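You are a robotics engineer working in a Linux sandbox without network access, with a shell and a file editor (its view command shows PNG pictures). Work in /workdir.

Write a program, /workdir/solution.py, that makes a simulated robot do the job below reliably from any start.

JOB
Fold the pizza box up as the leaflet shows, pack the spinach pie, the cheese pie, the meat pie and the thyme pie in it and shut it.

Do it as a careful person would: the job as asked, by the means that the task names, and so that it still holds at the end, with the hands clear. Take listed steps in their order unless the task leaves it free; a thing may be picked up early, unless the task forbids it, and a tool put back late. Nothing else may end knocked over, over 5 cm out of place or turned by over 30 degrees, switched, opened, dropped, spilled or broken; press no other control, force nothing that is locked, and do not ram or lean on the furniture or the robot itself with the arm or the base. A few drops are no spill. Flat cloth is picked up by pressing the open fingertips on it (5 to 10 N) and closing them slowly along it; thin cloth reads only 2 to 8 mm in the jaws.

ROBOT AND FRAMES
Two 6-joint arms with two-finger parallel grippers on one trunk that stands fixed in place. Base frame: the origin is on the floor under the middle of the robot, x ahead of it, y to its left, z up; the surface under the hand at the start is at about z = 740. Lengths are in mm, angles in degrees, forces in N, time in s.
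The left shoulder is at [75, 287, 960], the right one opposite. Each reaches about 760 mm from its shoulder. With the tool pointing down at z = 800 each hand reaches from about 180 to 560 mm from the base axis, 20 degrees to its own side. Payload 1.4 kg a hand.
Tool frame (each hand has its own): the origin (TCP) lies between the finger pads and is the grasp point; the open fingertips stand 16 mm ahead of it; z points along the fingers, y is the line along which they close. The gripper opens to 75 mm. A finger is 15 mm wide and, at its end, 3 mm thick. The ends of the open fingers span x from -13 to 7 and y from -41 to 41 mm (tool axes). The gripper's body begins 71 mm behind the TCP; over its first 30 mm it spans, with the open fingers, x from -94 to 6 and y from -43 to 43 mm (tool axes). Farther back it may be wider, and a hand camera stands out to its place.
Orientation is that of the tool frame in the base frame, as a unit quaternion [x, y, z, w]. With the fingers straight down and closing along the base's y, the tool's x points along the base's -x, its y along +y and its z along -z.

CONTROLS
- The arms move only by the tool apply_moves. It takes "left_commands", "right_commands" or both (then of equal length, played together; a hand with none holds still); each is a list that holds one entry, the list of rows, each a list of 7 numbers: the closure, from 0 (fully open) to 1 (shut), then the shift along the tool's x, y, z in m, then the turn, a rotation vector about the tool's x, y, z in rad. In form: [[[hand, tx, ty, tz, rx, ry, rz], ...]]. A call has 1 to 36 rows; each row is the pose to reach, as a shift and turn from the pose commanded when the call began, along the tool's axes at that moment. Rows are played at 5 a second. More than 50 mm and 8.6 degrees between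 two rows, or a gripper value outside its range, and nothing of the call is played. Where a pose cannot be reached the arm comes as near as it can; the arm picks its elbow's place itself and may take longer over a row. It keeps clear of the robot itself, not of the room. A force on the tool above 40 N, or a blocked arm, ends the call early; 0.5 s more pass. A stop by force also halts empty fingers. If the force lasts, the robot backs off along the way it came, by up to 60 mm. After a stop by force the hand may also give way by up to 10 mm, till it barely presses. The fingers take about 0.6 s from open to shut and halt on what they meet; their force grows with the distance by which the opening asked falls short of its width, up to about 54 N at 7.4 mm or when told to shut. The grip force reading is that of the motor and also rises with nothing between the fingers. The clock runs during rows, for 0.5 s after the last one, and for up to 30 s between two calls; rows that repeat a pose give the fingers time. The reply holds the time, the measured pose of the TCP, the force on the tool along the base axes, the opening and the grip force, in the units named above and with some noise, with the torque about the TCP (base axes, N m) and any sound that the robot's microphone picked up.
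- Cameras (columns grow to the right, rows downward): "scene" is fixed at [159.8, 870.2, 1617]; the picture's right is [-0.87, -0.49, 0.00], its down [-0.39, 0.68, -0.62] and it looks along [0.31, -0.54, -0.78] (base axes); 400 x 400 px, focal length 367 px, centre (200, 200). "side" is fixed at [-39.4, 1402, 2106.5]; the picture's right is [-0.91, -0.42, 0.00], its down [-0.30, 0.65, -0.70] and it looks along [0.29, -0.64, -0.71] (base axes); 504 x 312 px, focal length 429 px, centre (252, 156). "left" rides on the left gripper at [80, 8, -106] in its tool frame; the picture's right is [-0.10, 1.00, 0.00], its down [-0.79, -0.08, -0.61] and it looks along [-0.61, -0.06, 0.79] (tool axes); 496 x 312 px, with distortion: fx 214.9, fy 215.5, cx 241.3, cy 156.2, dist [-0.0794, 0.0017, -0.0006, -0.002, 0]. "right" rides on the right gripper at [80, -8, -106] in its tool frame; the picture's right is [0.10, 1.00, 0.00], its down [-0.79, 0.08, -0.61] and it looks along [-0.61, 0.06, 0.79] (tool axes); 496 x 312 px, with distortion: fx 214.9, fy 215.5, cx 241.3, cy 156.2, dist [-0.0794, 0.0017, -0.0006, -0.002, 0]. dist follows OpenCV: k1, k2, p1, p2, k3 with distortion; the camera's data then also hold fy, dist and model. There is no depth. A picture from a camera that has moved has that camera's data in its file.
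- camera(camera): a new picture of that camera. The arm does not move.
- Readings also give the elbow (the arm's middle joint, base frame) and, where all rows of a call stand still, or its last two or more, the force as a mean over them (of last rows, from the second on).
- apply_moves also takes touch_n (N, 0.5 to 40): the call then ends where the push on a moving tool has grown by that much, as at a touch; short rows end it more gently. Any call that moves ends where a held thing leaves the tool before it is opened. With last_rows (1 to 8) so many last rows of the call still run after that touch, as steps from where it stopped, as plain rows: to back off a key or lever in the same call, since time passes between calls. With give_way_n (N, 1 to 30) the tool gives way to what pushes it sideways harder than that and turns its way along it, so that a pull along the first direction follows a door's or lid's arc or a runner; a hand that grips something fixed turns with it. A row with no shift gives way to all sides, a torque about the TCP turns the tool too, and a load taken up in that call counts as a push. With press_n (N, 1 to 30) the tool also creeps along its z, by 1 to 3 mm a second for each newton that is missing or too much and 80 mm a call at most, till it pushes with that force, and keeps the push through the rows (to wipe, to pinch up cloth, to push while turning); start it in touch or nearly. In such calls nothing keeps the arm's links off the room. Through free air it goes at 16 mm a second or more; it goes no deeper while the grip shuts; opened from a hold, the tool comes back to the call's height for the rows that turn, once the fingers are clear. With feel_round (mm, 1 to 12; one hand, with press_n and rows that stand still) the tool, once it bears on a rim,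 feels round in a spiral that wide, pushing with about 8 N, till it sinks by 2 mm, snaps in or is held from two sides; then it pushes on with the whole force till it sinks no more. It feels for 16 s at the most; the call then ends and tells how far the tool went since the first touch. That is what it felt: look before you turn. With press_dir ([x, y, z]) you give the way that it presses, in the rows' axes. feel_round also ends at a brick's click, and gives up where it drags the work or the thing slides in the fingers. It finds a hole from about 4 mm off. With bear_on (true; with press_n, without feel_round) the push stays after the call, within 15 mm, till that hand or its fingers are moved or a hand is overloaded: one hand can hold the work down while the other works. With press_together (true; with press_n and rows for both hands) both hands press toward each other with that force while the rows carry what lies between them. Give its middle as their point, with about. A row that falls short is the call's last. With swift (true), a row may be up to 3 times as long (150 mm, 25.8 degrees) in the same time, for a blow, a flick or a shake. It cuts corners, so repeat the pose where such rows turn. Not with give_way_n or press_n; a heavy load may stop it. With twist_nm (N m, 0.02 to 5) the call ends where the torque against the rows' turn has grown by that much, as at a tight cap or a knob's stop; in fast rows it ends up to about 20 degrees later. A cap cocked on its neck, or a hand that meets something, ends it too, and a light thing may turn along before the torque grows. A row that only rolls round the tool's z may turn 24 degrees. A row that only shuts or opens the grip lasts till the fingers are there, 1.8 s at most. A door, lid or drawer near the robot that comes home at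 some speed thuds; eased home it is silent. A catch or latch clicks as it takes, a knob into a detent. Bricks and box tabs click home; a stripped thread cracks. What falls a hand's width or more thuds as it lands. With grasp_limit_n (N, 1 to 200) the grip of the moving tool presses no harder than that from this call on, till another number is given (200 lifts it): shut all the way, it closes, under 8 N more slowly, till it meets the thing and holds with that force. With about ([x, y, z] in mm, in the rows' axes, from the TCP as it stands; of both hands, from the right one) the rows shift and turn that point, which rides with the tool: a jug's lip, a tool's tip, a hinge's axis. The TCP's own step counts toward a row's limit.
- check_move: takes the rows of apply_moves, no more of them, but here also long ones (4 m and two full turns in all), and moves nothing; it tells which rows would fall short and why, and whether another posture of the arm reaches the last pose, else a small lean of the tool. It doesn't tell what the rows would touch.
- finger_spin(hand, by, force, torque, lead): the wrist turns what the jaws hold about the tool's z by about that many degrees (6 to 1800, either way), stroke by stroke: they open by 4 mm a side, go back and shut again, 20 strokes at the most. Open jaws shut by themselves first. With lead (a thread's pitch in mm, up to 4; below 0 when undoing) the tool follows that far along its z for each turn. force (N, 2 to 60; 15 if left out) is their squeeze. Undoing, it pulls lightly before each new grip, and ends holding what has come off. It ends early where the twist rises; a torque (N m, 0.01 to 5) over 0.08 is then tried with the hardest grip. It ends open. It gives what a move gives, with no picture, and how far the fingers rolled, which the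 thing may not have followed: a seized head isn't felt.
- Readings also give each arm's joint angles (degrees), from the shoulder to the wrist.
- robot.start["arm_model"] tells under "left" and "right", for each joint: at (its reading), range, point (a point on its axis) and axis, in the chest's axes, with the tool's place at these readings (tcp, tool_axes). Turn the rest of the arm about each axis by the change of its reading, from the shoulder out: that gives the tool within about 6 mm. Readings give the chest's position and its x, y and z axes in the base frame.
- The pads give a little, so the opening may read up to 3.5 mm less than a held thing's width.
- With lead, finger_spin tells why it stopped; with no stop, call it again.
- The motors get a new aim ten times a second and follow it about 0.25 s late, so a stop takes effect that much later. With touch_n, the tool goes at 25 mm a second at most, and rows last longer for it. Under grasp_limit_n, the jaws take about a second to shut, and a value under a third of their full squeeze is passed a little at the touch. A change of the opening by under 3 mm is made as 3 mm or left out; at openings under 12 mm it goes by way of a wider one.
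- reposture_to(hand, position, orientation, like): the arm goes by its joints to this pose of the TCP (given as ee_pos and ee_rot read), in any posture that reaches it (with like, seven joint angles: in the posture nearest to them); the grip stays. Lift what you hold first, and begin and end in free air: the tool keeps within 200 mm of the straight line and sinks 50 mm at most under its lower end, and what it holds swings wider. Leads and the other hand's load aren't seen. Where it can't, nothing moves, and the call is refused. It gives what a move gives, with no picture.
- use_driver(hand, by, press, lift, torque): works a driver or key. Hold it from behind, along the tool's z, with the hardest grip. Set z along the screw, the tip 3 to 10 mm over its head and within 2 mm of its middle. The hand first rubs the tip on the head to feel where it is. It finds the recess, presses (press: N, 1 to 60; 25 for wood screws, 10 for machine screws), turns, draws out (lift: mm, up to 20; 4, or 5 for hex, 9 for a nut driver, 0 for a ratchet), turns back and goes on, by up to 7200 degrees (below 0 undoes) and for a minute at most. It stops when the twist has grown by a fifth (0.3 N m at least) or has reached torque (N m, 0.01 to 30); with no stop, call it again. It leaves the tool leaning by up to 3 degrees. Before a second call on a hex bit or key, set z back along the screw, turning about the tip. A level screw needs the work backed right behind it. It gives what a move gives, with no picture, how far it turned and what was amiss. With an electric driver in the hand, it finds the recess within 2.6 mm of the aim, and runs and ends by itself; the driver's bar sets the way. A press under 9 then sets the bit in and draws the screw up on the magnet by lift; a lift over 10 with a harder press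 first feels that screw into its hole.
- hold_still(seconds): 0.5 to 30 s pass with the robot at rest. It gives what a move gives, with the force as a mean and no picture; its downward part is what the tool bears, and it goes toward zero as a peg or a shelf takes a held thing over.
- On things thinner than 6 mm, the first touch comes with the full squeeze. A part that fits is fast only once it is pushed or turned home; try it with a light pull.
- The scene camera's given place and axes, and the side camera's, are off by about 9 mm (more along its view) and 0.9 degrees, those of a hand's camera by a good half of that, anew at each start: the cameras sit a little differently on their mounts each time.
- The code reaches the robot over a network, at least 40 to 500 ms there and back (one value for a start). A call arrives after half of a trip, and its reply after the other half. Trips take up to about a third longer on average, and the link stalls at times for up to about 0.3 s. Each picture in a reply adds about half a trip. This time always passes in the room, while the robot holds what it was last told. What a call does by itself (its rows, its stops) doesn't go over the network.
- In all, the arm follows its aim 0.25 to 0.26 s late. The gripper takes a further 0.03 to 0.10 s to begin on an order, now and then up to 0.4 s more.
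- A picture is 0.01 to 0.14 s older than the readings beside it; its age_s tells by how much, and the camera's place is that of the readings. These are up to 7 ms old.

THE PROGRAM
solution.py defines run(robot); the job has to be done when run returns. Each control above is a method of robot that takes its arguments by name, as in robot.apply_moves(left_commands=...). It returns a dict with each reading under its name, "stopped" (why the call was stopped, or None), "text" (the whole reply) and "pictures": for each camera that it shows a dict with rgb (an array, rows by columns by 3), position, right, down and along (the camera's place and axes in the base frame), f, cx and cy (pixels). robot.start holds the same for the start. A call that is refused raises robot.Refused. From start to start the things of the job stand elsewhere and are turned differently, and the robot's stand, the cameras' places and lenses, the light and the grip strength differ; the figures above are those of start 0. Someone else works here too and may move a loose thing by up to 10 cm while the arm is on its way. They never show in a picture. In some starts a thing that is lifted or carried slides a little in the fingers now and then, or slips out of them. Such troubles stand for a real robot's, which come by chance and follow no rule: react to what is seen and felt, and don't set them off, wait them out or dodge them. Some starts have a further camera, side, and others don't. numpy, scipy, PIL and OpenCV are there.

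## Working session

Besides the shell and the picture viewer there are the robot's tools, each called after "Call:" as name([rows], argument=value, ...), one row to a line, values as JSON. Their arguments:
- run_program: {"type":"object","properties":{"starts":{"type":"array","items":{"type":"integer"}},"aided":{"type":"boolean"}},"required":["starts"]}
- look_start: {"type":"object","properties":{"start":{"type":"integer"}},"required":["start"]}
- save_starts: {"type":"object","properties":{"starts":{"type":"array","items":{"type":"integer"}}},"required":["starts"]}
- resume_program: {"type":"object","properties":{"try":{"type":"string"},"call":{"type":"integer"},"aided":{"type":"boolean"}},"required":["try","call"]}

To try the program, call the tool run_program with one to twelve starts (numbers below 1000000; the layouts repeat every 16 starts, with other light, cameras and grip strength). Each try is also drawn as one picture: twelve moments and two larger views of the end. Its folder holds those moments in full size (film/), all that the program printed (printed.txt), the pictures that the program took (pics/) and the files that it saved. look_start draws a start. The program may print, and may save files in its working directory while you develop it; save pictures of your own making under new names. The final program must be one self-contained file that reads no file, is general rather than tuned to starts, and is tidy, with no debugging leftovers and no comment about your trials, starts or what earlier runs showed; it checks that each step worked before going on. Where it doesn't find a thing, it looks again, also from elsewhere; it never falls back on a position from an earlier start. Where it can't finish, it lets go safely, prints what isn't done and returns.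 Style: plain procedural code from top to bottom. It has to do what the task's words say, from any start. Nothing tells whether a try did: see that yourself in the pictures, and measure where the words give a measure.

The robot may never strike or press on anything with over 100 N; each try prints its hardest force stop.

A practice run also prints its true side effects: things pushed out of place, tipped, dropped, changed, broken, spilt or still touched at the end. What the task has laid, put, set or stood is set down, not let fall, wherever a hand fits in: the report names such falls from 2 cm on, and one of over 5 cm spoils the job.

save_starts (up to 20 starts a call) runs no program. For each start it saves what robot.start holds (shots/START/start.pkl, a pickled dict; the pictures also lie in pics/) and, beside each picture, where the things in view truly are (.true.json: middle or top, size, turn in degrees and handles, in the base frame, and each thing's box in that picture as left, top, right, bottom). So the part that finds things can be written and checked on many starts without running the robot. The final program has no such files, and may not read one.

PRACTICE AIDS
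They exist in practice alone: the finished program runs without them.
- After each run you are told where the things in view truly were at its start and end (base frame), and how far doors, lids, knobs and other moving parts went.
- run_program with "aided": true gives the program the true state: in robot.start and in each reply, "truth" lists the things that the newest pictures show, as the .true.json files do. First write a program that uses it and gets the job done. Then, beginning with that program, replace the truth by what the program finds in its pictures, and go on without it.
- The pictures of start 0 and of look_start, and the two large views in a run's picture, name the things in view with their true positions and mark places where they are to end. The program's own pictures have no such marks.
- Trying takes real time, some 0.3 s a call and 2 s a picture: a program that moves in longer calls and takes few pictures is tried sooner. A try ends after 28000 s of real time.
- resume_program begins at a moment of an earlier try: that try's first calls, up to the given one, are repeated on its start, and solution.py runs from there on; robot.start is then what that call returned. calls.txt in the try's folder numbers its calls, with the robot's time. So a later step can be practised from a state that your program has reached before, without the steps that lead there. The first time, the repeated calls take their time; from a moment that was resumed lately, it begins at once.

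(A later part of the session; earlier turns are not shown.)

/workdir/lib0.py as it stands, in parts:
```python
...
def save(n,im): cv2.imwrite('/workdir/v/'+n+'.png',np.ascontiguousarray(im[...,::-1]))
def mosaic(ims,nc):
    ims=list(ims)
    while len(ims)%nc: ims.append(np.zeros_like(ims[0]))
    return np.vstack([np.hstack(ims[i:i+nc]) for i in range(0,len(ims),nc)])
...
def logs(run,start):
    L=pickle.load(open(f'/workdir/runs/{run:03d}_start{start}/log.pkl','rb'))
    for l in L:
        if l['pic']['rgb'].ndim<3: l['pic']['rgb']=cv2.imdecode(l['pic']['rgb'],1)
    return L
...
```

```bash
cd /workdir && cat t_p8.py; cat t_ov.py; sed -n '/^def make_view/,/^def aim_view/p;/^def from_above/,/^def find_box/p' src/30_see.py; python3 - <<'EOF'
from lib0 import *
L=logs(63,55)
S=[l for l in L if l['cam']=='right' and l['n']>844]
print([l['n'] for l in S][:30])
ims=[l['pic']['rgb'] for l in S if l['n']>935][:6]
save('a',mosaic([cv2.resize(i,None,fx=1.3,fy=1.3) for i in ims],2))
EOF
```

```text
from t_p4 import *
import core,core_old
for run,st,n0 in[(52,9,820),(50,3,0),(50,6,0),(50,8,0)]:
  for job,L,v in views(run,st):
    T={t['name'][:-4]:np.array(t['centre']) for t in L['truth'] or [] if t['name'].endswith(' pie') and t['centre'][2]<760}
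    if L['n']<n0 or not T or v.eye[2]>1075: continue
    out=[]
    for n,c in T.items():
        px=project(v,c)[0]
        if not(40<px[0]<456 and 25<px[1]<215) or behind_fingers(v,px[None,None])[0,0]: continue
        a,sa=core_old.find_pie(job,v,n,c[:2]+(30,-20),100,4); b,sb=core.find_pie(job,v,n,c[:2]+(30,-20),100,4)
        out.append('%s %.2f>%.2f%s'%(n[:2],sa,sb,' d%.0f'%np.linalg.norm(a[:2]-b[:2]) if np.linalg.norm(a[:2]-b[:2])>2.5 else ''))
    if out: print(st,L['n'],' | '.join(out))
"""overlay: t_ov.py run start n0 n1 [name=val ...] ; draws estimate edges after the fit on the pictures n0..n1"""
from core import *
import lib0,sys
class Rb: pass
def load_views(run,st,n0,n1):
    r=Rb(); r.start=lib0.load(st%16); job=begin(r); out=[]
    for L in lib0.logs(run,st):
        if n0<=L['n']<=n1:
            note(job,L['read']); job.x=L['x'].copy(); job.P=L['P'].astype(float); out.append((L,make_view(job,L['cam'],L['pic'])))
    return job,out
def draw(job,view,pic,x,S=1.5):
    im=cv2.resize(pic['rgb'],None,fx=S,fy=S,interpolation=cv2.INTER_CUBIC).copy()
    k,pts,px,nm=seen_edges(job,view,panel_frames(x[BOX]))
    if len(k):
        sh,f=find_edges(view,px,nm,np.full(len(k),3.0))
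        for p,ok in zip(px,f): cv2.circle(im,tuple(np.round((p+0.5)*S-0.5).astype(int).tolist()),1,(0,160,255) if ok else (255,0,0),-1)
    out=np.zeros((600,744,3),np.uint8); out[:im.shape[0],:im.shape[1]]=im[:600,:744]; return out
if __name__=='__main__':
    run,st,n0,n1=map(int,sys.argv[1:5])
    job,V=load_views(run,st,n0,n1); print([(L['n'],L['cam']) for L,v in V])
    job.x=V[0][0]['x'].copy(); job.P=V[0][0]['P'].astype(float)
    ch=[(CREASE[[n for n in NAMES if SHORT[n]==a.split('=')[0]][0]],2,float(a.split('=')[1])) for a in sys.argv[5:]]
    fit=supposing(job,[v for L,v in V],ch); job.x=fit.x; print(est(job),fit.share,fit.merit)
    lib0.save('ov',lib0.mosaic([draw(job,v,L['pic'],fit.x) for L,v in V],2))
def make_view(job, camera, picture):
    rgb = cv2.GaussianBlur(picture["rgb"].astype(np.float32), (0, 0), 0.6)
    light, tan = rgb.max(2), (rgb[..., 0] - rgb[..., 2]) / (rgb[..., 0] + rgb[..., 2] + 10)
    bright = light > 0.6 * np.percentile(light, 97)
    view = SimpleNamespace(
        camera=camera, rgb=rgb, light=light, tan=tan, white=np.median(rgb[bright & (tan <= np.percentile(tan[bright], 25))], 0),
        told_eye=np.array(picture["position"]), dist=picture.get("dist", np.zeros(5)),
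        told_R=Rotation.from_matrix(np.array([picture[k] for k in ("right", "down", "along")]).T).as_matrix(),
        focal=np.array([picture["f"], picture.get("fy", picture["f"])]),
        centre=np.array([picture["cx"], picture["cy"]]), q={hand: job.q[hand].copy() for hand in HANDS},
        opening={hand: job.reading[hand + "_opening"] for hand in HANDS})
    aim_view(job, view, job.x)
    return view


def aim_view(job, view, x, jitter=np.zeros(6)):
def from_above(job, view, low, high, cell, height):
    """A view laid flat on a level plane, its colours given as shares of the table's."""
    grid = np.stack(np.meshgrid(*(np.arange(a, b, cell) for a, b in zip(low, high)), indexing="ij"), -1)
    points = np.concatenate([grid, np.full((*grid.shape[:2], 1), TABLE + height)], -1)
    pixels, depth = project(view, points)
    hidden = behind_fingers(view, pixels) | behind_arms(job, view, points.reshape(-1, 3)).reshape(depth.shape)
    rgb = np.nan_to_num(sample(view.rgb, pixels)) / view.white
    return SimpleNamespace(grid=grid, cell=cell, known=(depth > 50) & ~hidden, rgb=rgb, light=rgb.max(2),
                           warmth=np.log((rgb[..., 0] + 0.05) / (rgb[..., 2] + 0.05)))


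def drawn(outlines, cell, radius):
    """A square stencil with these outlines filled."""
    shape = np.zeros((2 * int(radius / cell) + 1,) * 2, np.uint8)
    for outline in outlines:
        corners = (outline / cell + len(shape) // 2)[:, ::-1]
        cv2.fillPoly(shape, [np.round(corners * 16).astype(np.int32)], 1, shift=4)
    return shape.astype(np.float32)


def mean_under(values, stencil):
    return cv2.filter2D(values.astype(np.float32), -1, stencil / stencil.sum(), borderType=cv2.BORDER_CONSTANT)


def disc(radius):
    return cv2.getStructuringElement(cv2.MORPH_ELLIPSE, (2 * int(radius) + 1,) * 2)


def standing_out(values, shape, inward, outward):
    """How much higher (1 at most) values of -1 to 1 are so many cells inside a shape's edge than outside it."""
    inside, outside = shape - cv2.erode(shape, disc(inward)), cv2.dilate(shape, disc(outward)) - shape
    return (mean_under(values, inside) - mean_under(values, outside)) / 2


def best_match(plan, headings, score_at):
    """The x, y and heading with the highest score, and that score."""
    best = (np.zeros(3), -1.0)
    for heading in headings:
        score = score_at(turn(UP, heading)[:2, :2].T)
        at = np.unravel_index(score.argmax(), score.shape)
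        if score[at] > best[1]:
            best = (np.r_[plan.grid[at], heading], float(score[at]))
    return best


def find_box(job, view):
[849, 852, 855, 858, 897, 900, 903, 906, 909, 954, 957, 960, 963, 966, 969, 980, 983, 986, 989, 992, 995, 998, 1001, 1004, 1007, 1010, 1013, 1016, 1019, 1022]
```

View /workdir/v/a.png

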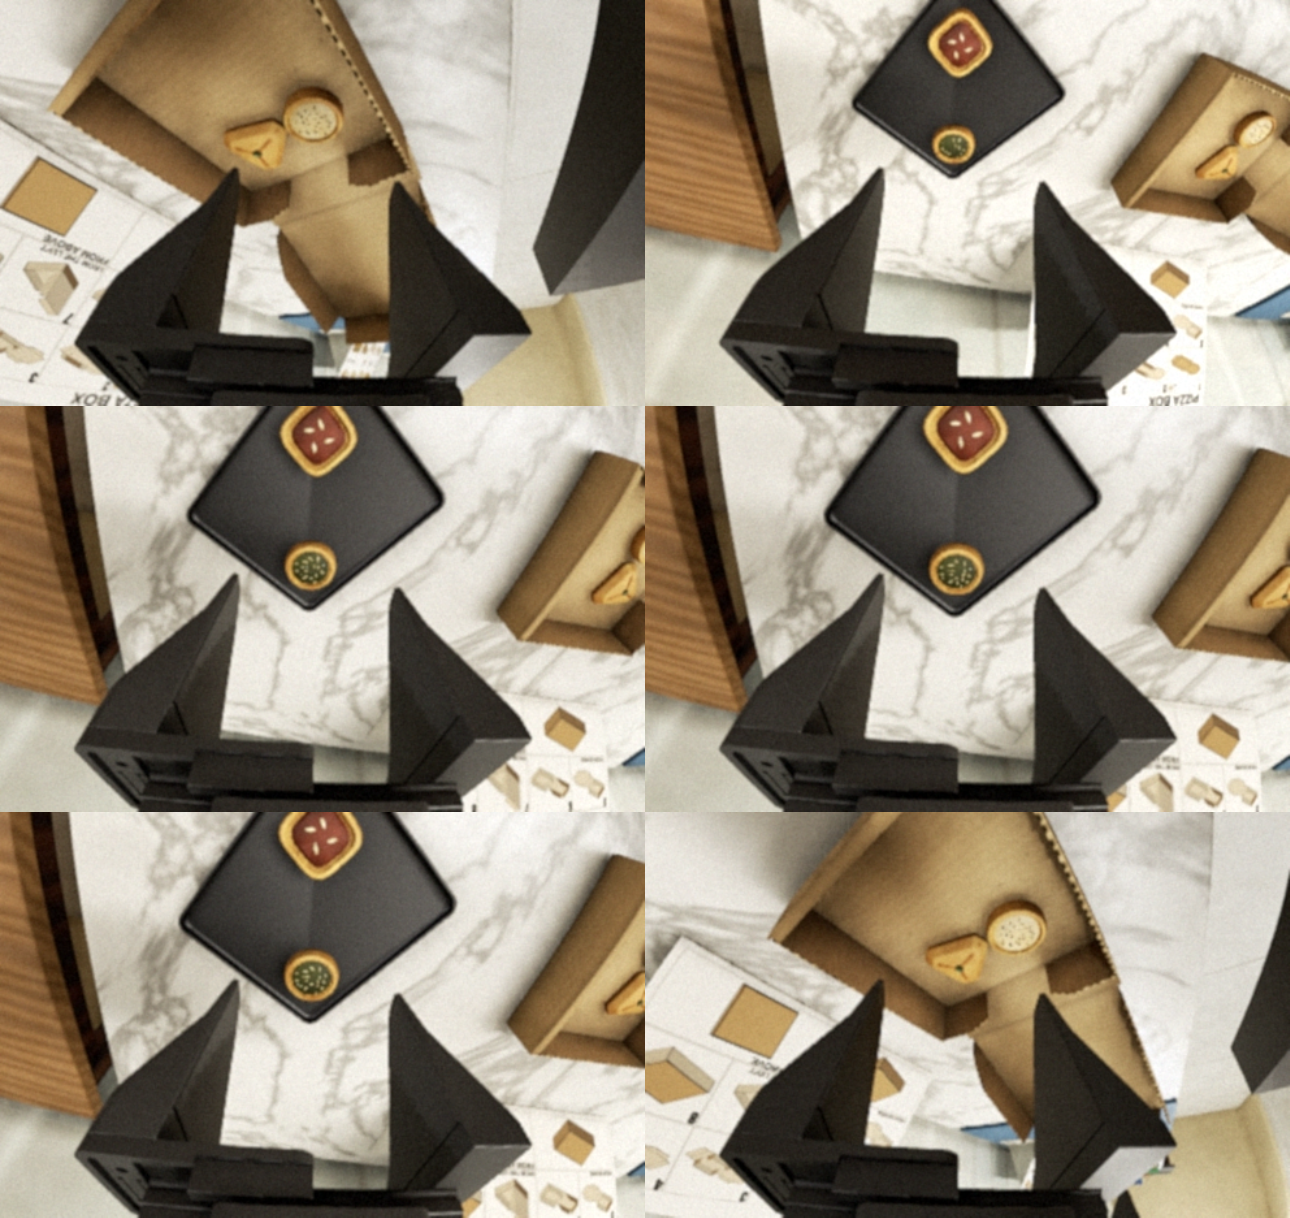

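```bash
cd /workdir && grep -h "   see " runs/063_*/log.txt runs/058_*/log.txt | grep -v "meat \[ 42[57]\|meat \[384\.\|meat \[30[89]" | cut -c1-110; grep -h " take " runs/063_*/log.txt runs/058_*/log.txt | awk '{for(i=1;i<=NF;i++) if($i=="put") s[$1]=s[$1]" "$(i-1)} END{for(k in s) print k, s[k]}'; awk '/== kept .* 5 t=/{f=1} f' runs/063_start52/log.txt | cut -c1-200 | grep -v "^ *T:\|gripped\|lifted\|held [0-9]\|touch\|packed" | head -40
```

```text
   see meat [422.6  87.1] 0.69 0.72 0.47 0.16 [422.6  85.1  52. ]
   see meat [413.8  83.9] 0.65 0.75 0.49 0.23 [411.8  84.9  64. ]
   see meat [422.9  82.4] 0.63 0.64 0.53 0.03 [424.9  79.4  36. ]
   see meat [ 327. -246.] 0.32 -0.10 0.44 0.80 [ 275. -233.   16.]
   see meat [421.5  87.4] 0.67 0.65 0.54 0.18 [419.5  79.4  44. ]
   see spinach [ 425. -236.] 0.49 0.75 0.35 0.68 [ 409. -178.  100.]
   see cheese [339.2 144.9] 0.68 0.51 0.47 0.11 [341.2 146.9   0. ]
   see meat [383.8 116.3] 0.65 0.32 0.51 0.13 [308.8 227.3  56. ]
   see meat [383.8 116.3] 0.65 0.31 0.53 0.14 [307.8 229.3  36. ]
   see meat [383.6 115.8] 0.64 0.32 0.51 0.12 [306.6 229.8  36. ]
   see meat [424.4  83. ] 0.65 0.73 0.52 0.15 [422.4  78.   52. ]
   see meat [ 356. -242.] 0.27 -0.02 0.46 0.77 [ 308. -211.   12.]
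   see meat [422.   80.5] 0.60 0.57 0.55 0.04 [423.   76.5  52. ]
   see spinach [ 482. -234.] 0.55 0.80 0.89 0.85 [ 436. -262.   76.]
   see meat [430.1  86.8] 0.72 0.72 0.52 0.16 [426.1  83.8  56. ]
   see spinach [ 536. -238.] 0.52 0.81 0.88 0.68 [ 488. -264.   72.]
   see meat [416.7  80.2] 0.68 0.66 0.49 0.20 [415.7  74.2  52. ]
   see meat [410.5  83.5] 0.62 0.67 0.49 0.20 [410.5  79.5  36. ]
   see meat [414.2  87.6] 0.66 0.60 0.47 0.19 [417.2  84.6  36. ]
   see thyme [ 502. -222.] 0.25 0.05 -0.07 0.51 [ 453. -252.    0.]
   see spinach [ 482. -306.] 0.54 0.67 0.79 0.74 [ 429. -316.   52.]
   see meat [423.4  83.5] 0.68 0.69 0.44 0.22 [424.4  85.5  56. ]
meat  0.81 0.91 0.90 0.72 0.90 0.11 0.13 0.06 0.09 0.04 0.10 0.10 0.03 0.92 0.90 0.72 0.88 0.73 0.93 0.77 0.92 0.87 0.79 0.87 0.86
thyme  0.88 0.83 0.75 0.83 0.82 0.82 0.70 0.69 0.88 0.84 0.78 0.83 0.82 0.85 0.81 0.77
cheese  0.89 0.87 0.81 0.88 0.84 0.84 0.83 0.84 0.79 0.89 0.87 0.80 0.88 0.86 0.87 0.84 0.84
spinach  0.76 0.83 0.72 0.78 0.76 0.79 0.78 0.75 0.63 0.75 0.72 0.73 0.77 0.77 0.75 0.72 0.72
== kept 786 5 t=1115
#808 back 90 ('near wing', 270, (-12, 14)) tip [-94.7 110.4 164.3] lag [-4  9 -7] F [-1  3 -5] op 2.5 T: 
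#822 raise the back wall est [387.8 115.6   8.3] fs=91 ns=87 ffe=87 nfe=86 fbe=87 nbe=87 front=91 top=84 inner=95 back=28 lid=-2 fw=83 nw=91 flap=86 sh 0.84
== kept 822 6 t=1179
spinach take 26 28 [ 1.  0. -4.] 0.72 put 53 28 [30. 34.]
   #854 row 9 (right hand): the held thing left the tool
cheese take 15 16 [1. 2. 0.] 0.81 put 53 16 [-42.  34.]
meat take 20 16 [0. 0. 0.] 0.90 put 53 16 [ 30. -38.]
   see meat [422.9  82.4] 0.63 0.64 0.53 0.03 [424.9  79.4  36. ]
thyme take 0 10 [0. 1. 0.] 0.75 put 53 10 [-42. -38.]
#1020 pack the pies est [387.8 115.6   8.3] fs=91 ns=87 ffe=87 nfe=86 fbe=87 nbe=87 front=91 top=84 inner=95 back=28 lid=-2 fw=83 nw=91 flap=86 sh 0.84
== kept 1020 7 t=1439
guard (0, 1, 62, 10)
#1047 lid 73.5 (28, 20) tip [  0.4 -50.7 110.6] lag [ 2  0 26] F [-1  2 10] op 0.0 T: 
== kept 1047 rests
#1055 poked tip [ -0.2 -87.   73.9] lag [ 0 -4  1] F [ 0 -1  0] op 0.0 T: 
#1061 lid in tip [  0.7 -52.5 104.7] lag [ 2  2 38] F [-1  5 17] op 0.0 T: 
#1065 lid 90 tip [  0.9 -54.5  96.3] lag [ 6 -2 47] F [-2  5 22] op 0.0 T: 
   fit ('scene',) 0.63/0 0.67/1372 0.67/4571 0.61/-476 0.67/1349 0.68/4563 0.27/-6461 0.63/1794 0.67/4543 0.61/-375 0.68/1382 0.68/4579
Could not shut the lid: the lid is not shut.
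FAILED the lid is not shut ['shut_box']
== kept 1082 failed
   fit ('scene', 'left') 0.55/0 0.56/-1461 0.26/3925 0.55/-219
#1089 backed off est [379.9 263.9   8. ] fs=91 ns=86 ffe=87 nfe=87 fbe=87 nbe=87 front=91 top=84 inner=95 back=62 lid=51 fw=83 nw=91 flap=87 sh 0.26
   fit ('scene',) 0.11/0 0.21/5421 0.27/-3055 0.21/5210
Could not shut the lid: the front wall is out of reach.
FAILED the front wall is out of reach ['shut_box', 'guard_front']
== kept 1094 failed
   fit ('scene', 'left') 0.16/0 0.56/-1761 0.27/2089 0.53/3251
#1101 backed off est [376.1 183.1  98.9] fs=91 ns=86 ffe=88 nfe=87 fbe=87 nbe=87 front=91 top=84 inner=95 back=64 lid=49 fw=83 nw=91 flap=87 sh 0.53
   fit ('scene',) 0.30/0 0.26/-13000 0.43/-218 0.37/-33
Could not shut the lid: the front wall is out of reach.
FAILED the front wall is out of reach ['shut_box', 'guard_front']
== kept 1106 failed
   fit ('scene', 'left') 0.54/0 0.50/-6530 0.26/-1673 0.53/-232
#1113 backed off est [377.  182.8  98.9] fs=91 ns=86 ffe=88 nfe=87 fbe=87 nbe=87 front=91 top=84 inner=95 back=65 lid=47 fw=83 nw=91 flap=87 sh 0.54
   fit ('scene',) 0.29/0 0.27/-13896 0.31/-10881 0.33/-253
Could not shut the lid: the front wall is out of reach.
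FAILED the front wall is out of reach ['shut_box', 'guard_front']
== kept 1118 failed
```

```bash
cd /workdir && awk '/== kept .* 3 t=/{f=1} /== kept .* 5 t=/{f=0} f' runs/063_start52/log.txt | cut -c1-200 | grep -v "^ *T:" | head -30; grep -c "heard" runs/063_*/log.txt; grep -h "heard" runs/063_*/log.txt; python3 - <<'EOF'
from lib0 import *
L=logs(63,52)
S=[l for l in L if 490<l['n']<660]
print([(l['n'],l['cam']) for l in S])
ims=[l['pic']['rgb'][100:330,60:360] for l in S if l['cam']=='scene'][:8]
save('a',mosaic([cv2.resize(i,None,fx=1.2,fy=1.2) for i in ims],4))
EOF
```

```text
== kept 344 3 t=496
shift ('near side', 40, 1) [385. 120.   6.] [385.9 123.2   6.5]
roll (0, -1, 0) -0.14743113834732105 -0.289472761809025 12.349207549745518
   touch -1.7
#391 plan [-75.6  76.5] 56 tip [ -0.2 -75.6  82.4] lag [ 2 -3 13] F [-1 -3  3] op 56.5 T: 
#393 plan [-73.6  10.5] 30 tip [  3.2 -70.3  22.8] lag [ 3 -4 20] F [-2 -3  6] op 29.8 T: 
== kept 393 down
#395 plan [-73.6  10.5] 30 tip [  2.7 -71.5   2.2] lag [ 9  6 26] F [ 0 -1  8] op 29.5 T: 
   #397 row 10 (right hand): the held thing left the tool
#399 plan [-92.6  10.5] 10 tip [  2.5 -90.1   5.6] lag [ 1 -3 -6] F [ 2  0 -2] op 10.4 T: 
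#403 squeezed tip [  2.7 -92.    5.2] lag [ 0 -1  0] F [1 0 0] op 8.5 T: 
#407 pushed tip [ -2.5 -93.3  -2.1] lag [55 39 77] F [ 4  1 25] op 8.8 T: 
#411 squeezed tip [  1.8 -92.2   4.4] lag [4 1 6] F [ 0 -1  1] op 8.4 T: 
#415 pushed tip [ -3.  -93.3  -2.9] lag [55 39 77] F [ 5  1 27] op 8.8 T: 
#419 squeezed tip [  1.4 -91.9   3.6] lag [4 1 7] F [1 0 3] op 8.4 T: 
#423 pushed tip [ -4.9 -94.2  -6.4] lag [55 39 74] F [ 4  0 28] op 8.8 T: 
#448 ridge tip [-22.4 -89.3  49.6] lag [46 42 78] F [-2  1 24] op 36.0 T: 
#467 ridge tip [-21.  -92.3  50.7] lag [47 42 78] F [-2  2 24] op 35.9 T: 
#486 ridge tip [-20.4 -88.2  48.7] lag [47 41 78] F [-1  2 23] op 36.0 T: 
#494 roll the front wall over est [383.6 120.7   6.8] fs=90 ns=90 ffe=87 nfe=86 fbe=87 nbe=87 front=90 top=84 inner=95 sh 0.97
== kept 494 4 t=727
shift ('near side', 40, 1) [385. 120.   0.] [383.  120.6   0.5]
  #538 nw pinch -40,1 tilt 44/45 op 41.2 -> est 24 true nan at [382.4 117.6   0.3] sh 0.78
shift ('near side', 40, 1) [385. 120.   6.] [386.5 121.8   5.9]
  #589 nw stand -40,1 tilt 41/42 op 2.0  #593 nw parted -40,1 tilt 40/42 op 13.4  #595 nw pressed -40,1 tilt 40/42 op 13.1 -> est 91 true nan at [391.2 120.3   5.8] sh 0.85
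  #633 fw pinch 0,1 tilt 44/45 op 40.8 -> est 18 true nan at [391.  120.1   6.1] sh 0.83
  #667 fw pinch 0,1 tilt 44/45 op 34.9 -> est 36 true nan at [389.3 119.3   6.5] sh 0.84
  #703 fw stand -40,-1 tilt 47/48 op 2.1  #707 fw parted -40,-1 tilt 46/48 op 13.5  #709 fw pressed -40,-1 tilt 46/48 op 13.3 -> est 83 true nan at [386.9 116.2   8.2] sh 0.80
  #745 flap pinch -30,1 tilt 44/45 op 41.2 -> est 22 true nan at [385.6 114.3   8.1] sh 0.80
  #773 flap stand -58,1 tilt 62/62 op 2.0 -> est 86 true nan at [387.1 114.    8.2] sh 0.79
runs/063_start48/log.txt:0
runs/063_start49/log.txt:1
runs/063_start51/log.txt:1
runs/063_start52/log.txt:0
runs/063_start53/log.txt:1
runs/063_start54/log.txt:1
runs/063_start55/log.txt:1
runs/063_start57/log.txt:0
runs/063_start59/log.txt:1
runs/063_start60/log.txt:1
runs/063_start62/log.txt:1
runs/063_start63/log.txt:1
   #677  heard: click, click
   #514  heard: click, click
   #518  heard: click, click
   #656  heard: click, click
   #481  heard: click, click
   #597  heard: click, click
   #472  heard: click, click
   #596  heard: click, click
   #611  heard: click, click
[(493, 'left'), (494, 'scene'), (497, 'left'), (498, 'scene'), (501, 'left'), (514, 'left'), (515, 'scene'), (520, 'left'), (547, 'left'), (550, 'left'), (551, 'scene'), (556, 'left'), (569, 'left'), (570, 'scene'), (575, 'left'), (606, 'left'), (609, 'left'), (610, 'scene'), (615, 'left'), (642, 'left'), (645, 'left'), (646, 'scene'), (649, 'left')]
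```

View /workdir/v/a.png

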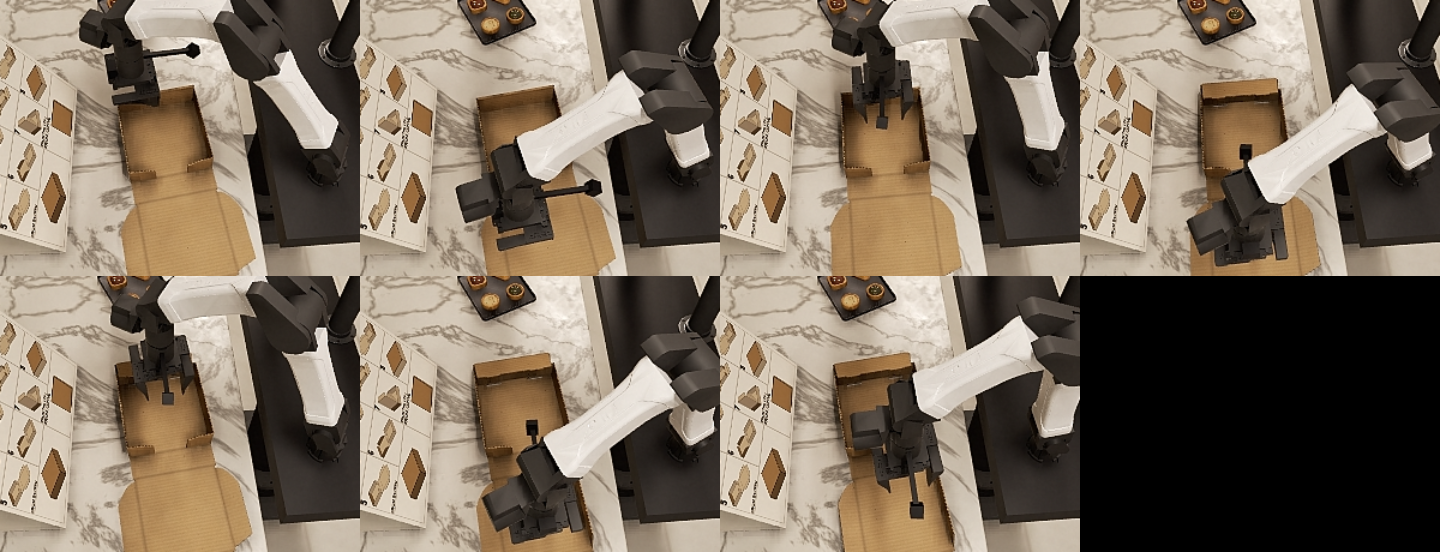

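```bash
cd /workdir && cp -r src bak/src_run63 && wc -l src/*.py && cat src/50_steps.py | sed -n 1,330p
```

```text
    55 src/00_head.py
    74 src/10_arm.py
    98 src/20_box.py
   385 src/30_see.py
   270 src/40_move.py
   813 src/50_steps.py
   298 src/60_pies.py
   151 src/70_job.py
    28 src/75_run.py
    96 src/80_dev.py
  2268 total
# ---------------------------------------------------------------- finding the box

def level(point, height):
    return np.array([point[0], point[1], TABLE + height])


def heading(job):
    return turn(UP, job.x[2])


def at(job, u, v, height):
    return heading(job) @ (u, v, 0) + (job.x[0], job.x[1], TABLE + height)


def supposing(job, views, changes):
    """A fit of the views with some numbers of the box's state set anew, each given as (index, spread, value)."""
    trial = SimpleNamespace(**{**vars(job), "x": job.x.copy(), "P": job.P.copy()})
    for change in changes:
        loosen(trial, *change)
    x, P, counts = fit_views(trial, views)
    met, shown = counts.sum(0)
    covered = sum(card_covered(job, view, x[BOX]) for view in views)
    return SimpleNamespace(x=x, P=P, share=met / max(shown, 1), merit=covered - 5 * (shown - met) - 250 * bool(changes))


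def observe(job, *cameras, views=(), guesses=()):
    """Updates the estimate from new pictures, trying guesses at creases too. Tells if the box lay elsewhere."""
    views, before = [*views, *look(job, *cameras)], job.x[:3].copy()
    fits = [supposing(job, views, changes) for changes in [[], *guesses]]
    if max(fit.share for fit in fits) < 0.7:
        views += look(job, *(camera for camera in ("scene", "side") if camera in job.robot.start["pictures"] and camera not in cameras))
        fits = [supposing(job, views, changes) for changes in [[], *guesses]]
        for place, score in [find_box(job, view) for view in views]:
            if score > 0.3:
                fits += [supposing(job, views, [*zip(range(3), (15, 15, 3), place), *changes]) for changes in [[], *guesses]]
    best = max(fits, key=lambda fit: fit.merit)
    LOGP('   fit', cameras, ' '.join('%.2f/%d' % (fit.share, fit.merit - fits[0].merit) for fit in fits), when=len(fits) > 1 + len(guesses) or best is not fits[0])
    job.x, job.P, job.share = best.x, best.P, best.share
    return np.linalg.norm((job.x[:3] - before) * (1, 1, 3)) > 30


def recheck(job, hand, guesses=()):
    """Looks once more from where a hand is about to start its work."""
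    unsettle(job, 1.5, 0.3)
    if observe(job, hand, guesses=guesses):
        raise Failed("the box has moved")


def unsettle(job, shift, swing):
    """Lets the box's place be less sure, as after it has been touched."""
    for index, spread in enumerate((shift, shift, swing)):
        loosen(job, index, spread)


def view_from(job, hand, target, distance, roll=0, least_lean=0):
    """Brings a hand to where its camera sees the target in the free half of its picture."""
    def poses_of(style):
        R = downward(job, hand, target, *style[:2])
        return [(target - R @ (style[2] * unit([-0.28, 0, 0.96]) + (80, 0, -106)), R, 75)]

    styles = [(lean, roll * share, distance + extra) for extra in (0, 60) for share in (1, 0.6, 0)
              for lean in range(least_lean, 61, 10)]
    style = choose(job, hand, styles, poses_of, 25)
    if style is None:
        return False
    travel(job, hand, *poses_of(style)[0])
    return True


def facing(job, hand):
    """The quarter turn from the box's u axis that a hand's camera faces most nearly."""
    x = aimed_pose(job, hand)[1][:, 0] @ heading(job)
    return 90 * round(np.degrees(np.arctan2(-x[1], -x[0])) / 90)


def survey(job, *spots, way=None, distance=250, guesses=()):
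    """Looks at the box around some points (u, v) with the left hand, facing this many degrees from its u axis."""
    views, way = [], facing(job, "left") if way is None else way
    for spot in spots:
        target = at(job, *spot, 0)
        away = target - job.arm["left"].points[0]
        roll = job.x[2] + way - np.degrees(np.arctan2(away[1], away[0]))
        view_from(job, "left", target, distance, (roll + 180) % 360 - 180)
        views += look(job, "left")
    observe(job, "scene", views=views, guesses=guesses)


def park(job, hand):
    view_from(job, hand, np.array([400.0, 430.0 if hand == "left" else -400.0, TABLE]), 350)


def calibrate(job, hand, sights):
    """Learns how an arm truly stands by looking at the box, with several guesses at its wrist while that is unsure."""
    pitch, yaw = PART[hand].start + 3, PART[hand].start + 4
    for u, v, distance, roll, lean in sights:
        if view_from(job, hand, at(job, u, v, 0), distance, roll, lean):
            views = look(job, hand)
            learn_mount(job, views[0])
            guesses = [[(pitch, 3, a), (yaw, 3, b)] for a in (-6, 0, 6) for b in (-5, 0, 5)]
            observe(job, views=views, guesses=guesses if job.P[yaw, yaw] > 2.5 ** 2 else ())


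def felt_height(job, hand, local, height):
    """Learns from a point of the hand that rests on something at this height over the table."""
    p, R = pose(job, hand)
    point, row = p + R @ local, np.zeros(len(job.x))
    row[PART[hand]] = error_effects(job.arm[hand], job.x[PART[hand]], job.q[hand], point)[2]
    miss = TABLE + height - point[2]
    if -7 < miss < 16:
        measure(job, row, miss, 0.8)


def touch_down(job, hand, p, R, opening, height):
    """Feels for a surface that should lie just under the fingertips at this pose. Tells if it is there."""
    follow(job, hand, [(p + 8 * UP, R, opening)], speed=8)
    settle(job, hand, p + 8 * UP, R, opening, within=1.5)
    for step in (11, 5, 5, 5, 5):
        before, (aim, axes) = pose(job, hand)[0][2], aimed_pose(job, hand)
        if follow(job, hand, [(aim - step * UP, axes, opening)], speed=3) or before - pose(job, hand)[0][2] < 0.4 * step:
            LOGP('   touch %.1f' % (pose(job, hand)[0][2] - p[2]))
            felt_height(job, hand, TIP, height)
            return True
    return False


def tap(job, hand, spot):
    """Tells whether the shut fingertips find the table at a spot."""
    def poses_of(lean):
        R = downward(job, hand, spot, lean, 0)
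        return [(level(spot, rise) - R @ TIP, R, 0) for rise in (60, 0)]

    lean = choose(job, hand, (0, 12, 24, 34), poses_of, 10)
    if lean is None:
        return False
    above, on = poses_of(lean)
    travel(job, hand, *above)
    found = touch_down(job, hand, *on, 0)
    follow(job, hand, [above], speed=14)
    return found


def feel_table_edge(job):
    """Taps the table before the blank, to learn how near to the robot the box may be slid."""
    frames = panel_frames(job.x[BOX])
    x, off, job.table_edge = 250, 250, job.x[0] - 118
    while job.table_edge - off > 12:
        y = next(y for y in range(int(job.x[1]) - 100, -900, -20) if from_card(frames, level((x, y), 0)) > 20)
        if tap(job, "left", level((x, y), 0)):
            job.table_edge = x
        else:
            off = x
        x = (off + job.table_edge) / 2
    LOGP('table edge', job.table_edge)


# ---------------------------------------------------------------- raising a flap that lies flat

WIDTH = {"near side": 53.2, "far side": 53.2, "near wing": 43.1, "far wing": 43.1, "flap": 44.3}
LEVEL_TILT = -2.4
# Rows for which a crease is held over: the walls are to stay square, the lid's flaps to keep some spring.
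LINGER = {"near side": 45, "far side": 45, "near wing": 14, "far wing": 14, "flap": 13}
SIDE_PLACES, WING_PLACES = (0, -30, 30, -60, 60, -84, 84), (0, -40, 40)
PLACES = {"near side": SIDE_PLACES, "far side": SIDE_PLACES, "near wing": WING_PLACES, "far wing": WING_PLACES,
          "flap": (0, -30, 30, -58, 58)}


def hinge(job, name, along):
    """A point on a crease, and the level direction from there out over its flap."""
    parent, point, axis, _ = PANELS[name]
    R, t = (part[NAMES.index(parent)] for part in panel_frames(job.x[BOX]))
    axis = np.array([*axis, 0.0])
    return R @ ((*point, 0) + along * axis) + t, unit(cross(UP, R @ axis))


def rising(out, degrees):
    return out * np.cos(np.radians(degrees)) + UP * np.sin(np.radians(degrees))


def jaws(out, side, tilt, inner_tip, opening):
    """The pose with one fingertip at a point and the other further out, the hand tilted inward."""
    R = tool_axes(rising(out, tilt - 90), side * rising(out, tilt))
    return inner_tip + rising(out, tilt) * opening / 2 - R @ TIP, R


def flap_site(job, name, tilts, overhang, last_pose):
    """Where along a flap, which way round and how far tilted the left hand can work on it, or None."""
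    def site_of(style):
        crease, out = hinge(job, name, style[0])
        return SimpleNamespace(hand="left", name=name, along=style[0], side=style[1], tilt=style[2],
                               crease=crease, out=out, extra=0.0)

    def poses_of(style):
        site = site_of(style)
        tip, wide, last = last_pose(site)
        return [(*jaws(site.out, site.side, 0, tip + 70 * UP, wide), wide),
                (*jaws(site.out, site.side, -3, tip, wide), wide), last]

    places = [along for along in PLACES[name] if hinge(job, name, along)[0][0] > job.table_edge - overhang]
    for tilt in tilts:
        style = choose(job, "left", [(along, side, tilt) for along in places for side in (1, -1)], poses_of)
        if style:
            return site_of(style)
    return None


def pinning_site(job, name, tilts, inset, gap):
    def last_pose(site):
        tip = site.crease - inset * site.out
        wide = min(75, inset + 8 + WIDTH[name] * np.cos(np.radians(job.x[CREASE[name]])))
        return tip, wide, (*jaws(site.out, site.side, site.tilt, tip, gap), gap)

    return flap_site(job, name, tilts, -8, last_pose)


def clamping_site(job, name, tilts):
    def last_pose(site):
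        wide = WIDTH[name] * np.cos(np.radians(job.x[CREASE[name]])) + 18
        return site.crease - 12 * site.out, wide, (*fork_pose(site, grip_depth(job, name), 92 + site.tilt, 2 + site.tilt), 3)

    return flap_site(job, name, tilts, 28, last_pose)


def straddle(job, site, spare, wide):
    """Sets one fingertip a little beyond a flap's edge and the other on the card inside its crease."""
    hand, name = site.hand, site.name
    for above in (True, False):
        site.crease, site.out = hinge(job, name, site.along)
        angle = np.radians(job.x[CREASE[name]])
        site.reach = WIDTH[name] * np.cos(angle) + HALF_CARD * np.sin(angle)
        site.tip = site.crease + (site.reach + spare - wide) * site.out + HALF_CARD * UP
        p, R = jaws(site.out, site.side, LEVEL_TILT, site.tip, wide)
        if above:
            travel(job, hand, p + (WIDTH[name] * np.sin(angle) + 45) * UP, R, wide)
            recheck(job, hand)
    follow(job, hand, [(p + 6 * UP, R, wide)], speed=12, grasp_limit_n=200)
    settle(job, hand, p + 6 * UP, R, wide, within=1.2)
    aim, axes = aimed_pose(job, hand)
    follow(job, hand, [(aim - 11 * UP, axes, wide)], speed=3)
    felt_height(job, hand, TIP, 1.2)


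def pinned(job, site, tilt, gap, newtons, slant, share=0.0):
    """The pose to command for the inner fingertip to pin the card down, pushing inward by a share of that."""
    force = -newtons * ((1 + site.extra) * UP + slant * site.out)
    return bearing(job, site.hand, *jaws(site.out, site.side, tilt, site.tip, gap), force, site.tip + share * gap * site.out)


def pin(job, site, tilt, gap, newtons, slant, share, opening):
    """Pins the card down, and makes up for what the push then lacks."""
    follow(job, site.hand, [(*pinned(job, site, tilt, gap, newtons, slant, share), opening)], speed=14, rest=2)
    site.extra = float(np.clip(site.extra + 1 - (force_on(job, site.hand)[2] + 1.5) / newtons, -0.2, 0.3))


def leave(job, site, tilt, gap):
    """Eases off a flap, lets it spring back and rises."""
    hand, out, side = site.hand, site.out, site.side
    follow(job, hand, [(*pinned(job, site, tilt, 75, 6, 0), 75)], speed=14, rest=2)
    follow(job, hand, [(*jaws(out, side, tilt, site.tip + 5 * UP, 75), 75)], speed=20, spin=6, rest=0)


def pinch_flap(job, site, inset):
    """Pinches a low flap's edge against a fingertip that pins the card, and tilts it up. Tells if it held."""
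    hand, start = site.hand, job.x[CREASE[site.name]]
    wide = min(75, WIDTH[site.name] + inset + 10)
    straddle(job, site, 4.5, wide)
    gap = min(wide - 8, site.reach + inset)
    follow(job, hand, [(*pinned(job, site, LEVEL_TILT, wide, 11, 0.33, 0.45), wide)], speed=14, rest=0)
    site.tip = site.crease + (site.reach - gap) * site.out + HALF_CARD * UP
    follow(job, hand, [(*pinned(job, site, LEVEL_TILT, gap, 11, 0.33, 0.45), gap - 1)], rest=4)
    pin(job, site, LEVEL_TILT, gap, 25, 0.2, 0.1, gap - 1)
    follow(job, hand, [(*pinned(job, site, LEVEL_TILT, gap, 25, 0.2, 0.1), 0)], rest=3, grasp_limit_n=20)
    held, last = opening_of(job, hand) > WIDTH[site.name] - 12, 0
    if held:
        way = [(*pinned(job, site, tilt, gap, np.interp(tilt, (22, 45), (25, 16)), np.interp(tilt, (18, 45), (0.2, -0.3)), -0.2), 0)
               for tilt in np.linspace(0, site.tilt, int(site.tilt / 2.5))]
        stopped = follow(job, hand, way, speed=30, spin=6, rest=25)
        held, last = not stopped and opening_of(job, hand) > WIDTH[site.name] - 16, site.tilt
    DEBUG(job, site, 'pinch')
    leave(job, site, last, gap)
    follow(job, hand, [(*jaws(site.out, site.side, 0, site.tip + 65 * UP, 75), 75)], speed=14, spin=6)
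    loosen(job, CREASE[site.name], 6, max(start, 0.65 * (site.tilt + start + inset / 2 - 12) if held else 8))
    unsettle(job, 4, 1.2)
    return held


def fork_pose(site, depth, angle, tilt):
    """The pose whose outer pad has a flap's edge that deep, while the inner fingertip rides on its face."""
    out, width, slant = site.out, WIDTH[site.name], np.radians(angle - tilt)
    gap = min(width * np.cos(slant), depth / np.tan(slant)) + 3 * np.sin(slant)
    edge = site.crease + width * rising(out, angle) + HALF_CARD * np.sin(slant) * rising(out, tilt)
    return jaws(out, site.side, tilt, edge + depth * rising(out, tilt - 90) - gap * rising(out, tilt), gap)


def grip_depth(job, name):
    return min(WIDTH[name] - 28, 22, WIDTH[name] * np.sin(np.radians(job.x[CREASE[name]])) - HALF_CARD)


def press_flap(job, site, radius):
    """Parts the jaws a little round a leaning flap, and presses it right down with the outer fingertip."""
    def pressed(angle, newtons, opening):
        tip = site.crease + radius * rising(site.out, angle) + HALF_CARD * rising(site.out, angle - 90)
        p, R = jaws(site.out, site.side, site.tilt, tip - opening * rising(site.out, site.tilt), opening)
        return (*bearing(job, site.hand, p, R, -newtons * (UP + 0.3 * site.out), tip), opening)

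    first = 90 + site.tilt
    follow(job, site.hand, [(*pressed(first, 7, 3)[:2], 0)], speed=14, rest=1)
    follow(job, site.hand, [pressed(first, 8, 13)], rest=2, sliding=True)
    DEBUG(job, site, 'parted')
    way = [pressed(first + (152 - first) * share, 8 + 4.5 * share, 13) for share in np.linspace(0, 1, 7)]
    follow(job, site.hand, way, speed=14, rest=LINGER[site.name], sliding=True)
    DEBUG(job, site, 'pressed')
    follow(job, site.hand, [pressed(first, 6, 13), pressed(first, 2, 13)], speed=14, rest=0, sliding=True)


def stand_flap(job, site):
    """Shuts the jaws on a flap that is part way up, which stands it between them, and tilts it inward."""
    hand = site.hand
    straddle(job, site, 7, min(75, WIDTH[site.name] * np.cos(np.radians(job.x[CREASE[site.name]])) + 18))
    start, depth, bend = job.x[CREASE[site.name]], grip_depth(job, site.name), 87 + site.tilt
    way = [(*fork_pose(site, depth, angle, 0), 0) for angle in np.linspace(start, 90, 20)]
    if start > 30:
        follow(job, hand, [(*way[0][:2], job.grip[hand])], rest=0)
    follow(job, hand, way[:1], rest=4, grasp_limit_n=22)
    follow(job, hand, way[1:], rest=2)
    held = 0.8 < opening_of(job, hand) < 9
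    way = [fork_pose(site, depth, 90 + tilt, tilt) for tilt in np.arange(site.tilt, -1, -3.0)[::-1]]
    if held:
        further = (36 if start < 50 else 30) <= site.tilt < 60
        follow(job, hand, [(p - 3 * UP, R, 0) for p, R in way], speed=14, rest=LINGER[site.name] if site.tilt > 60 else 25, grasp_limit_n=50)
        DEBUG(job, site, 'stand')
```

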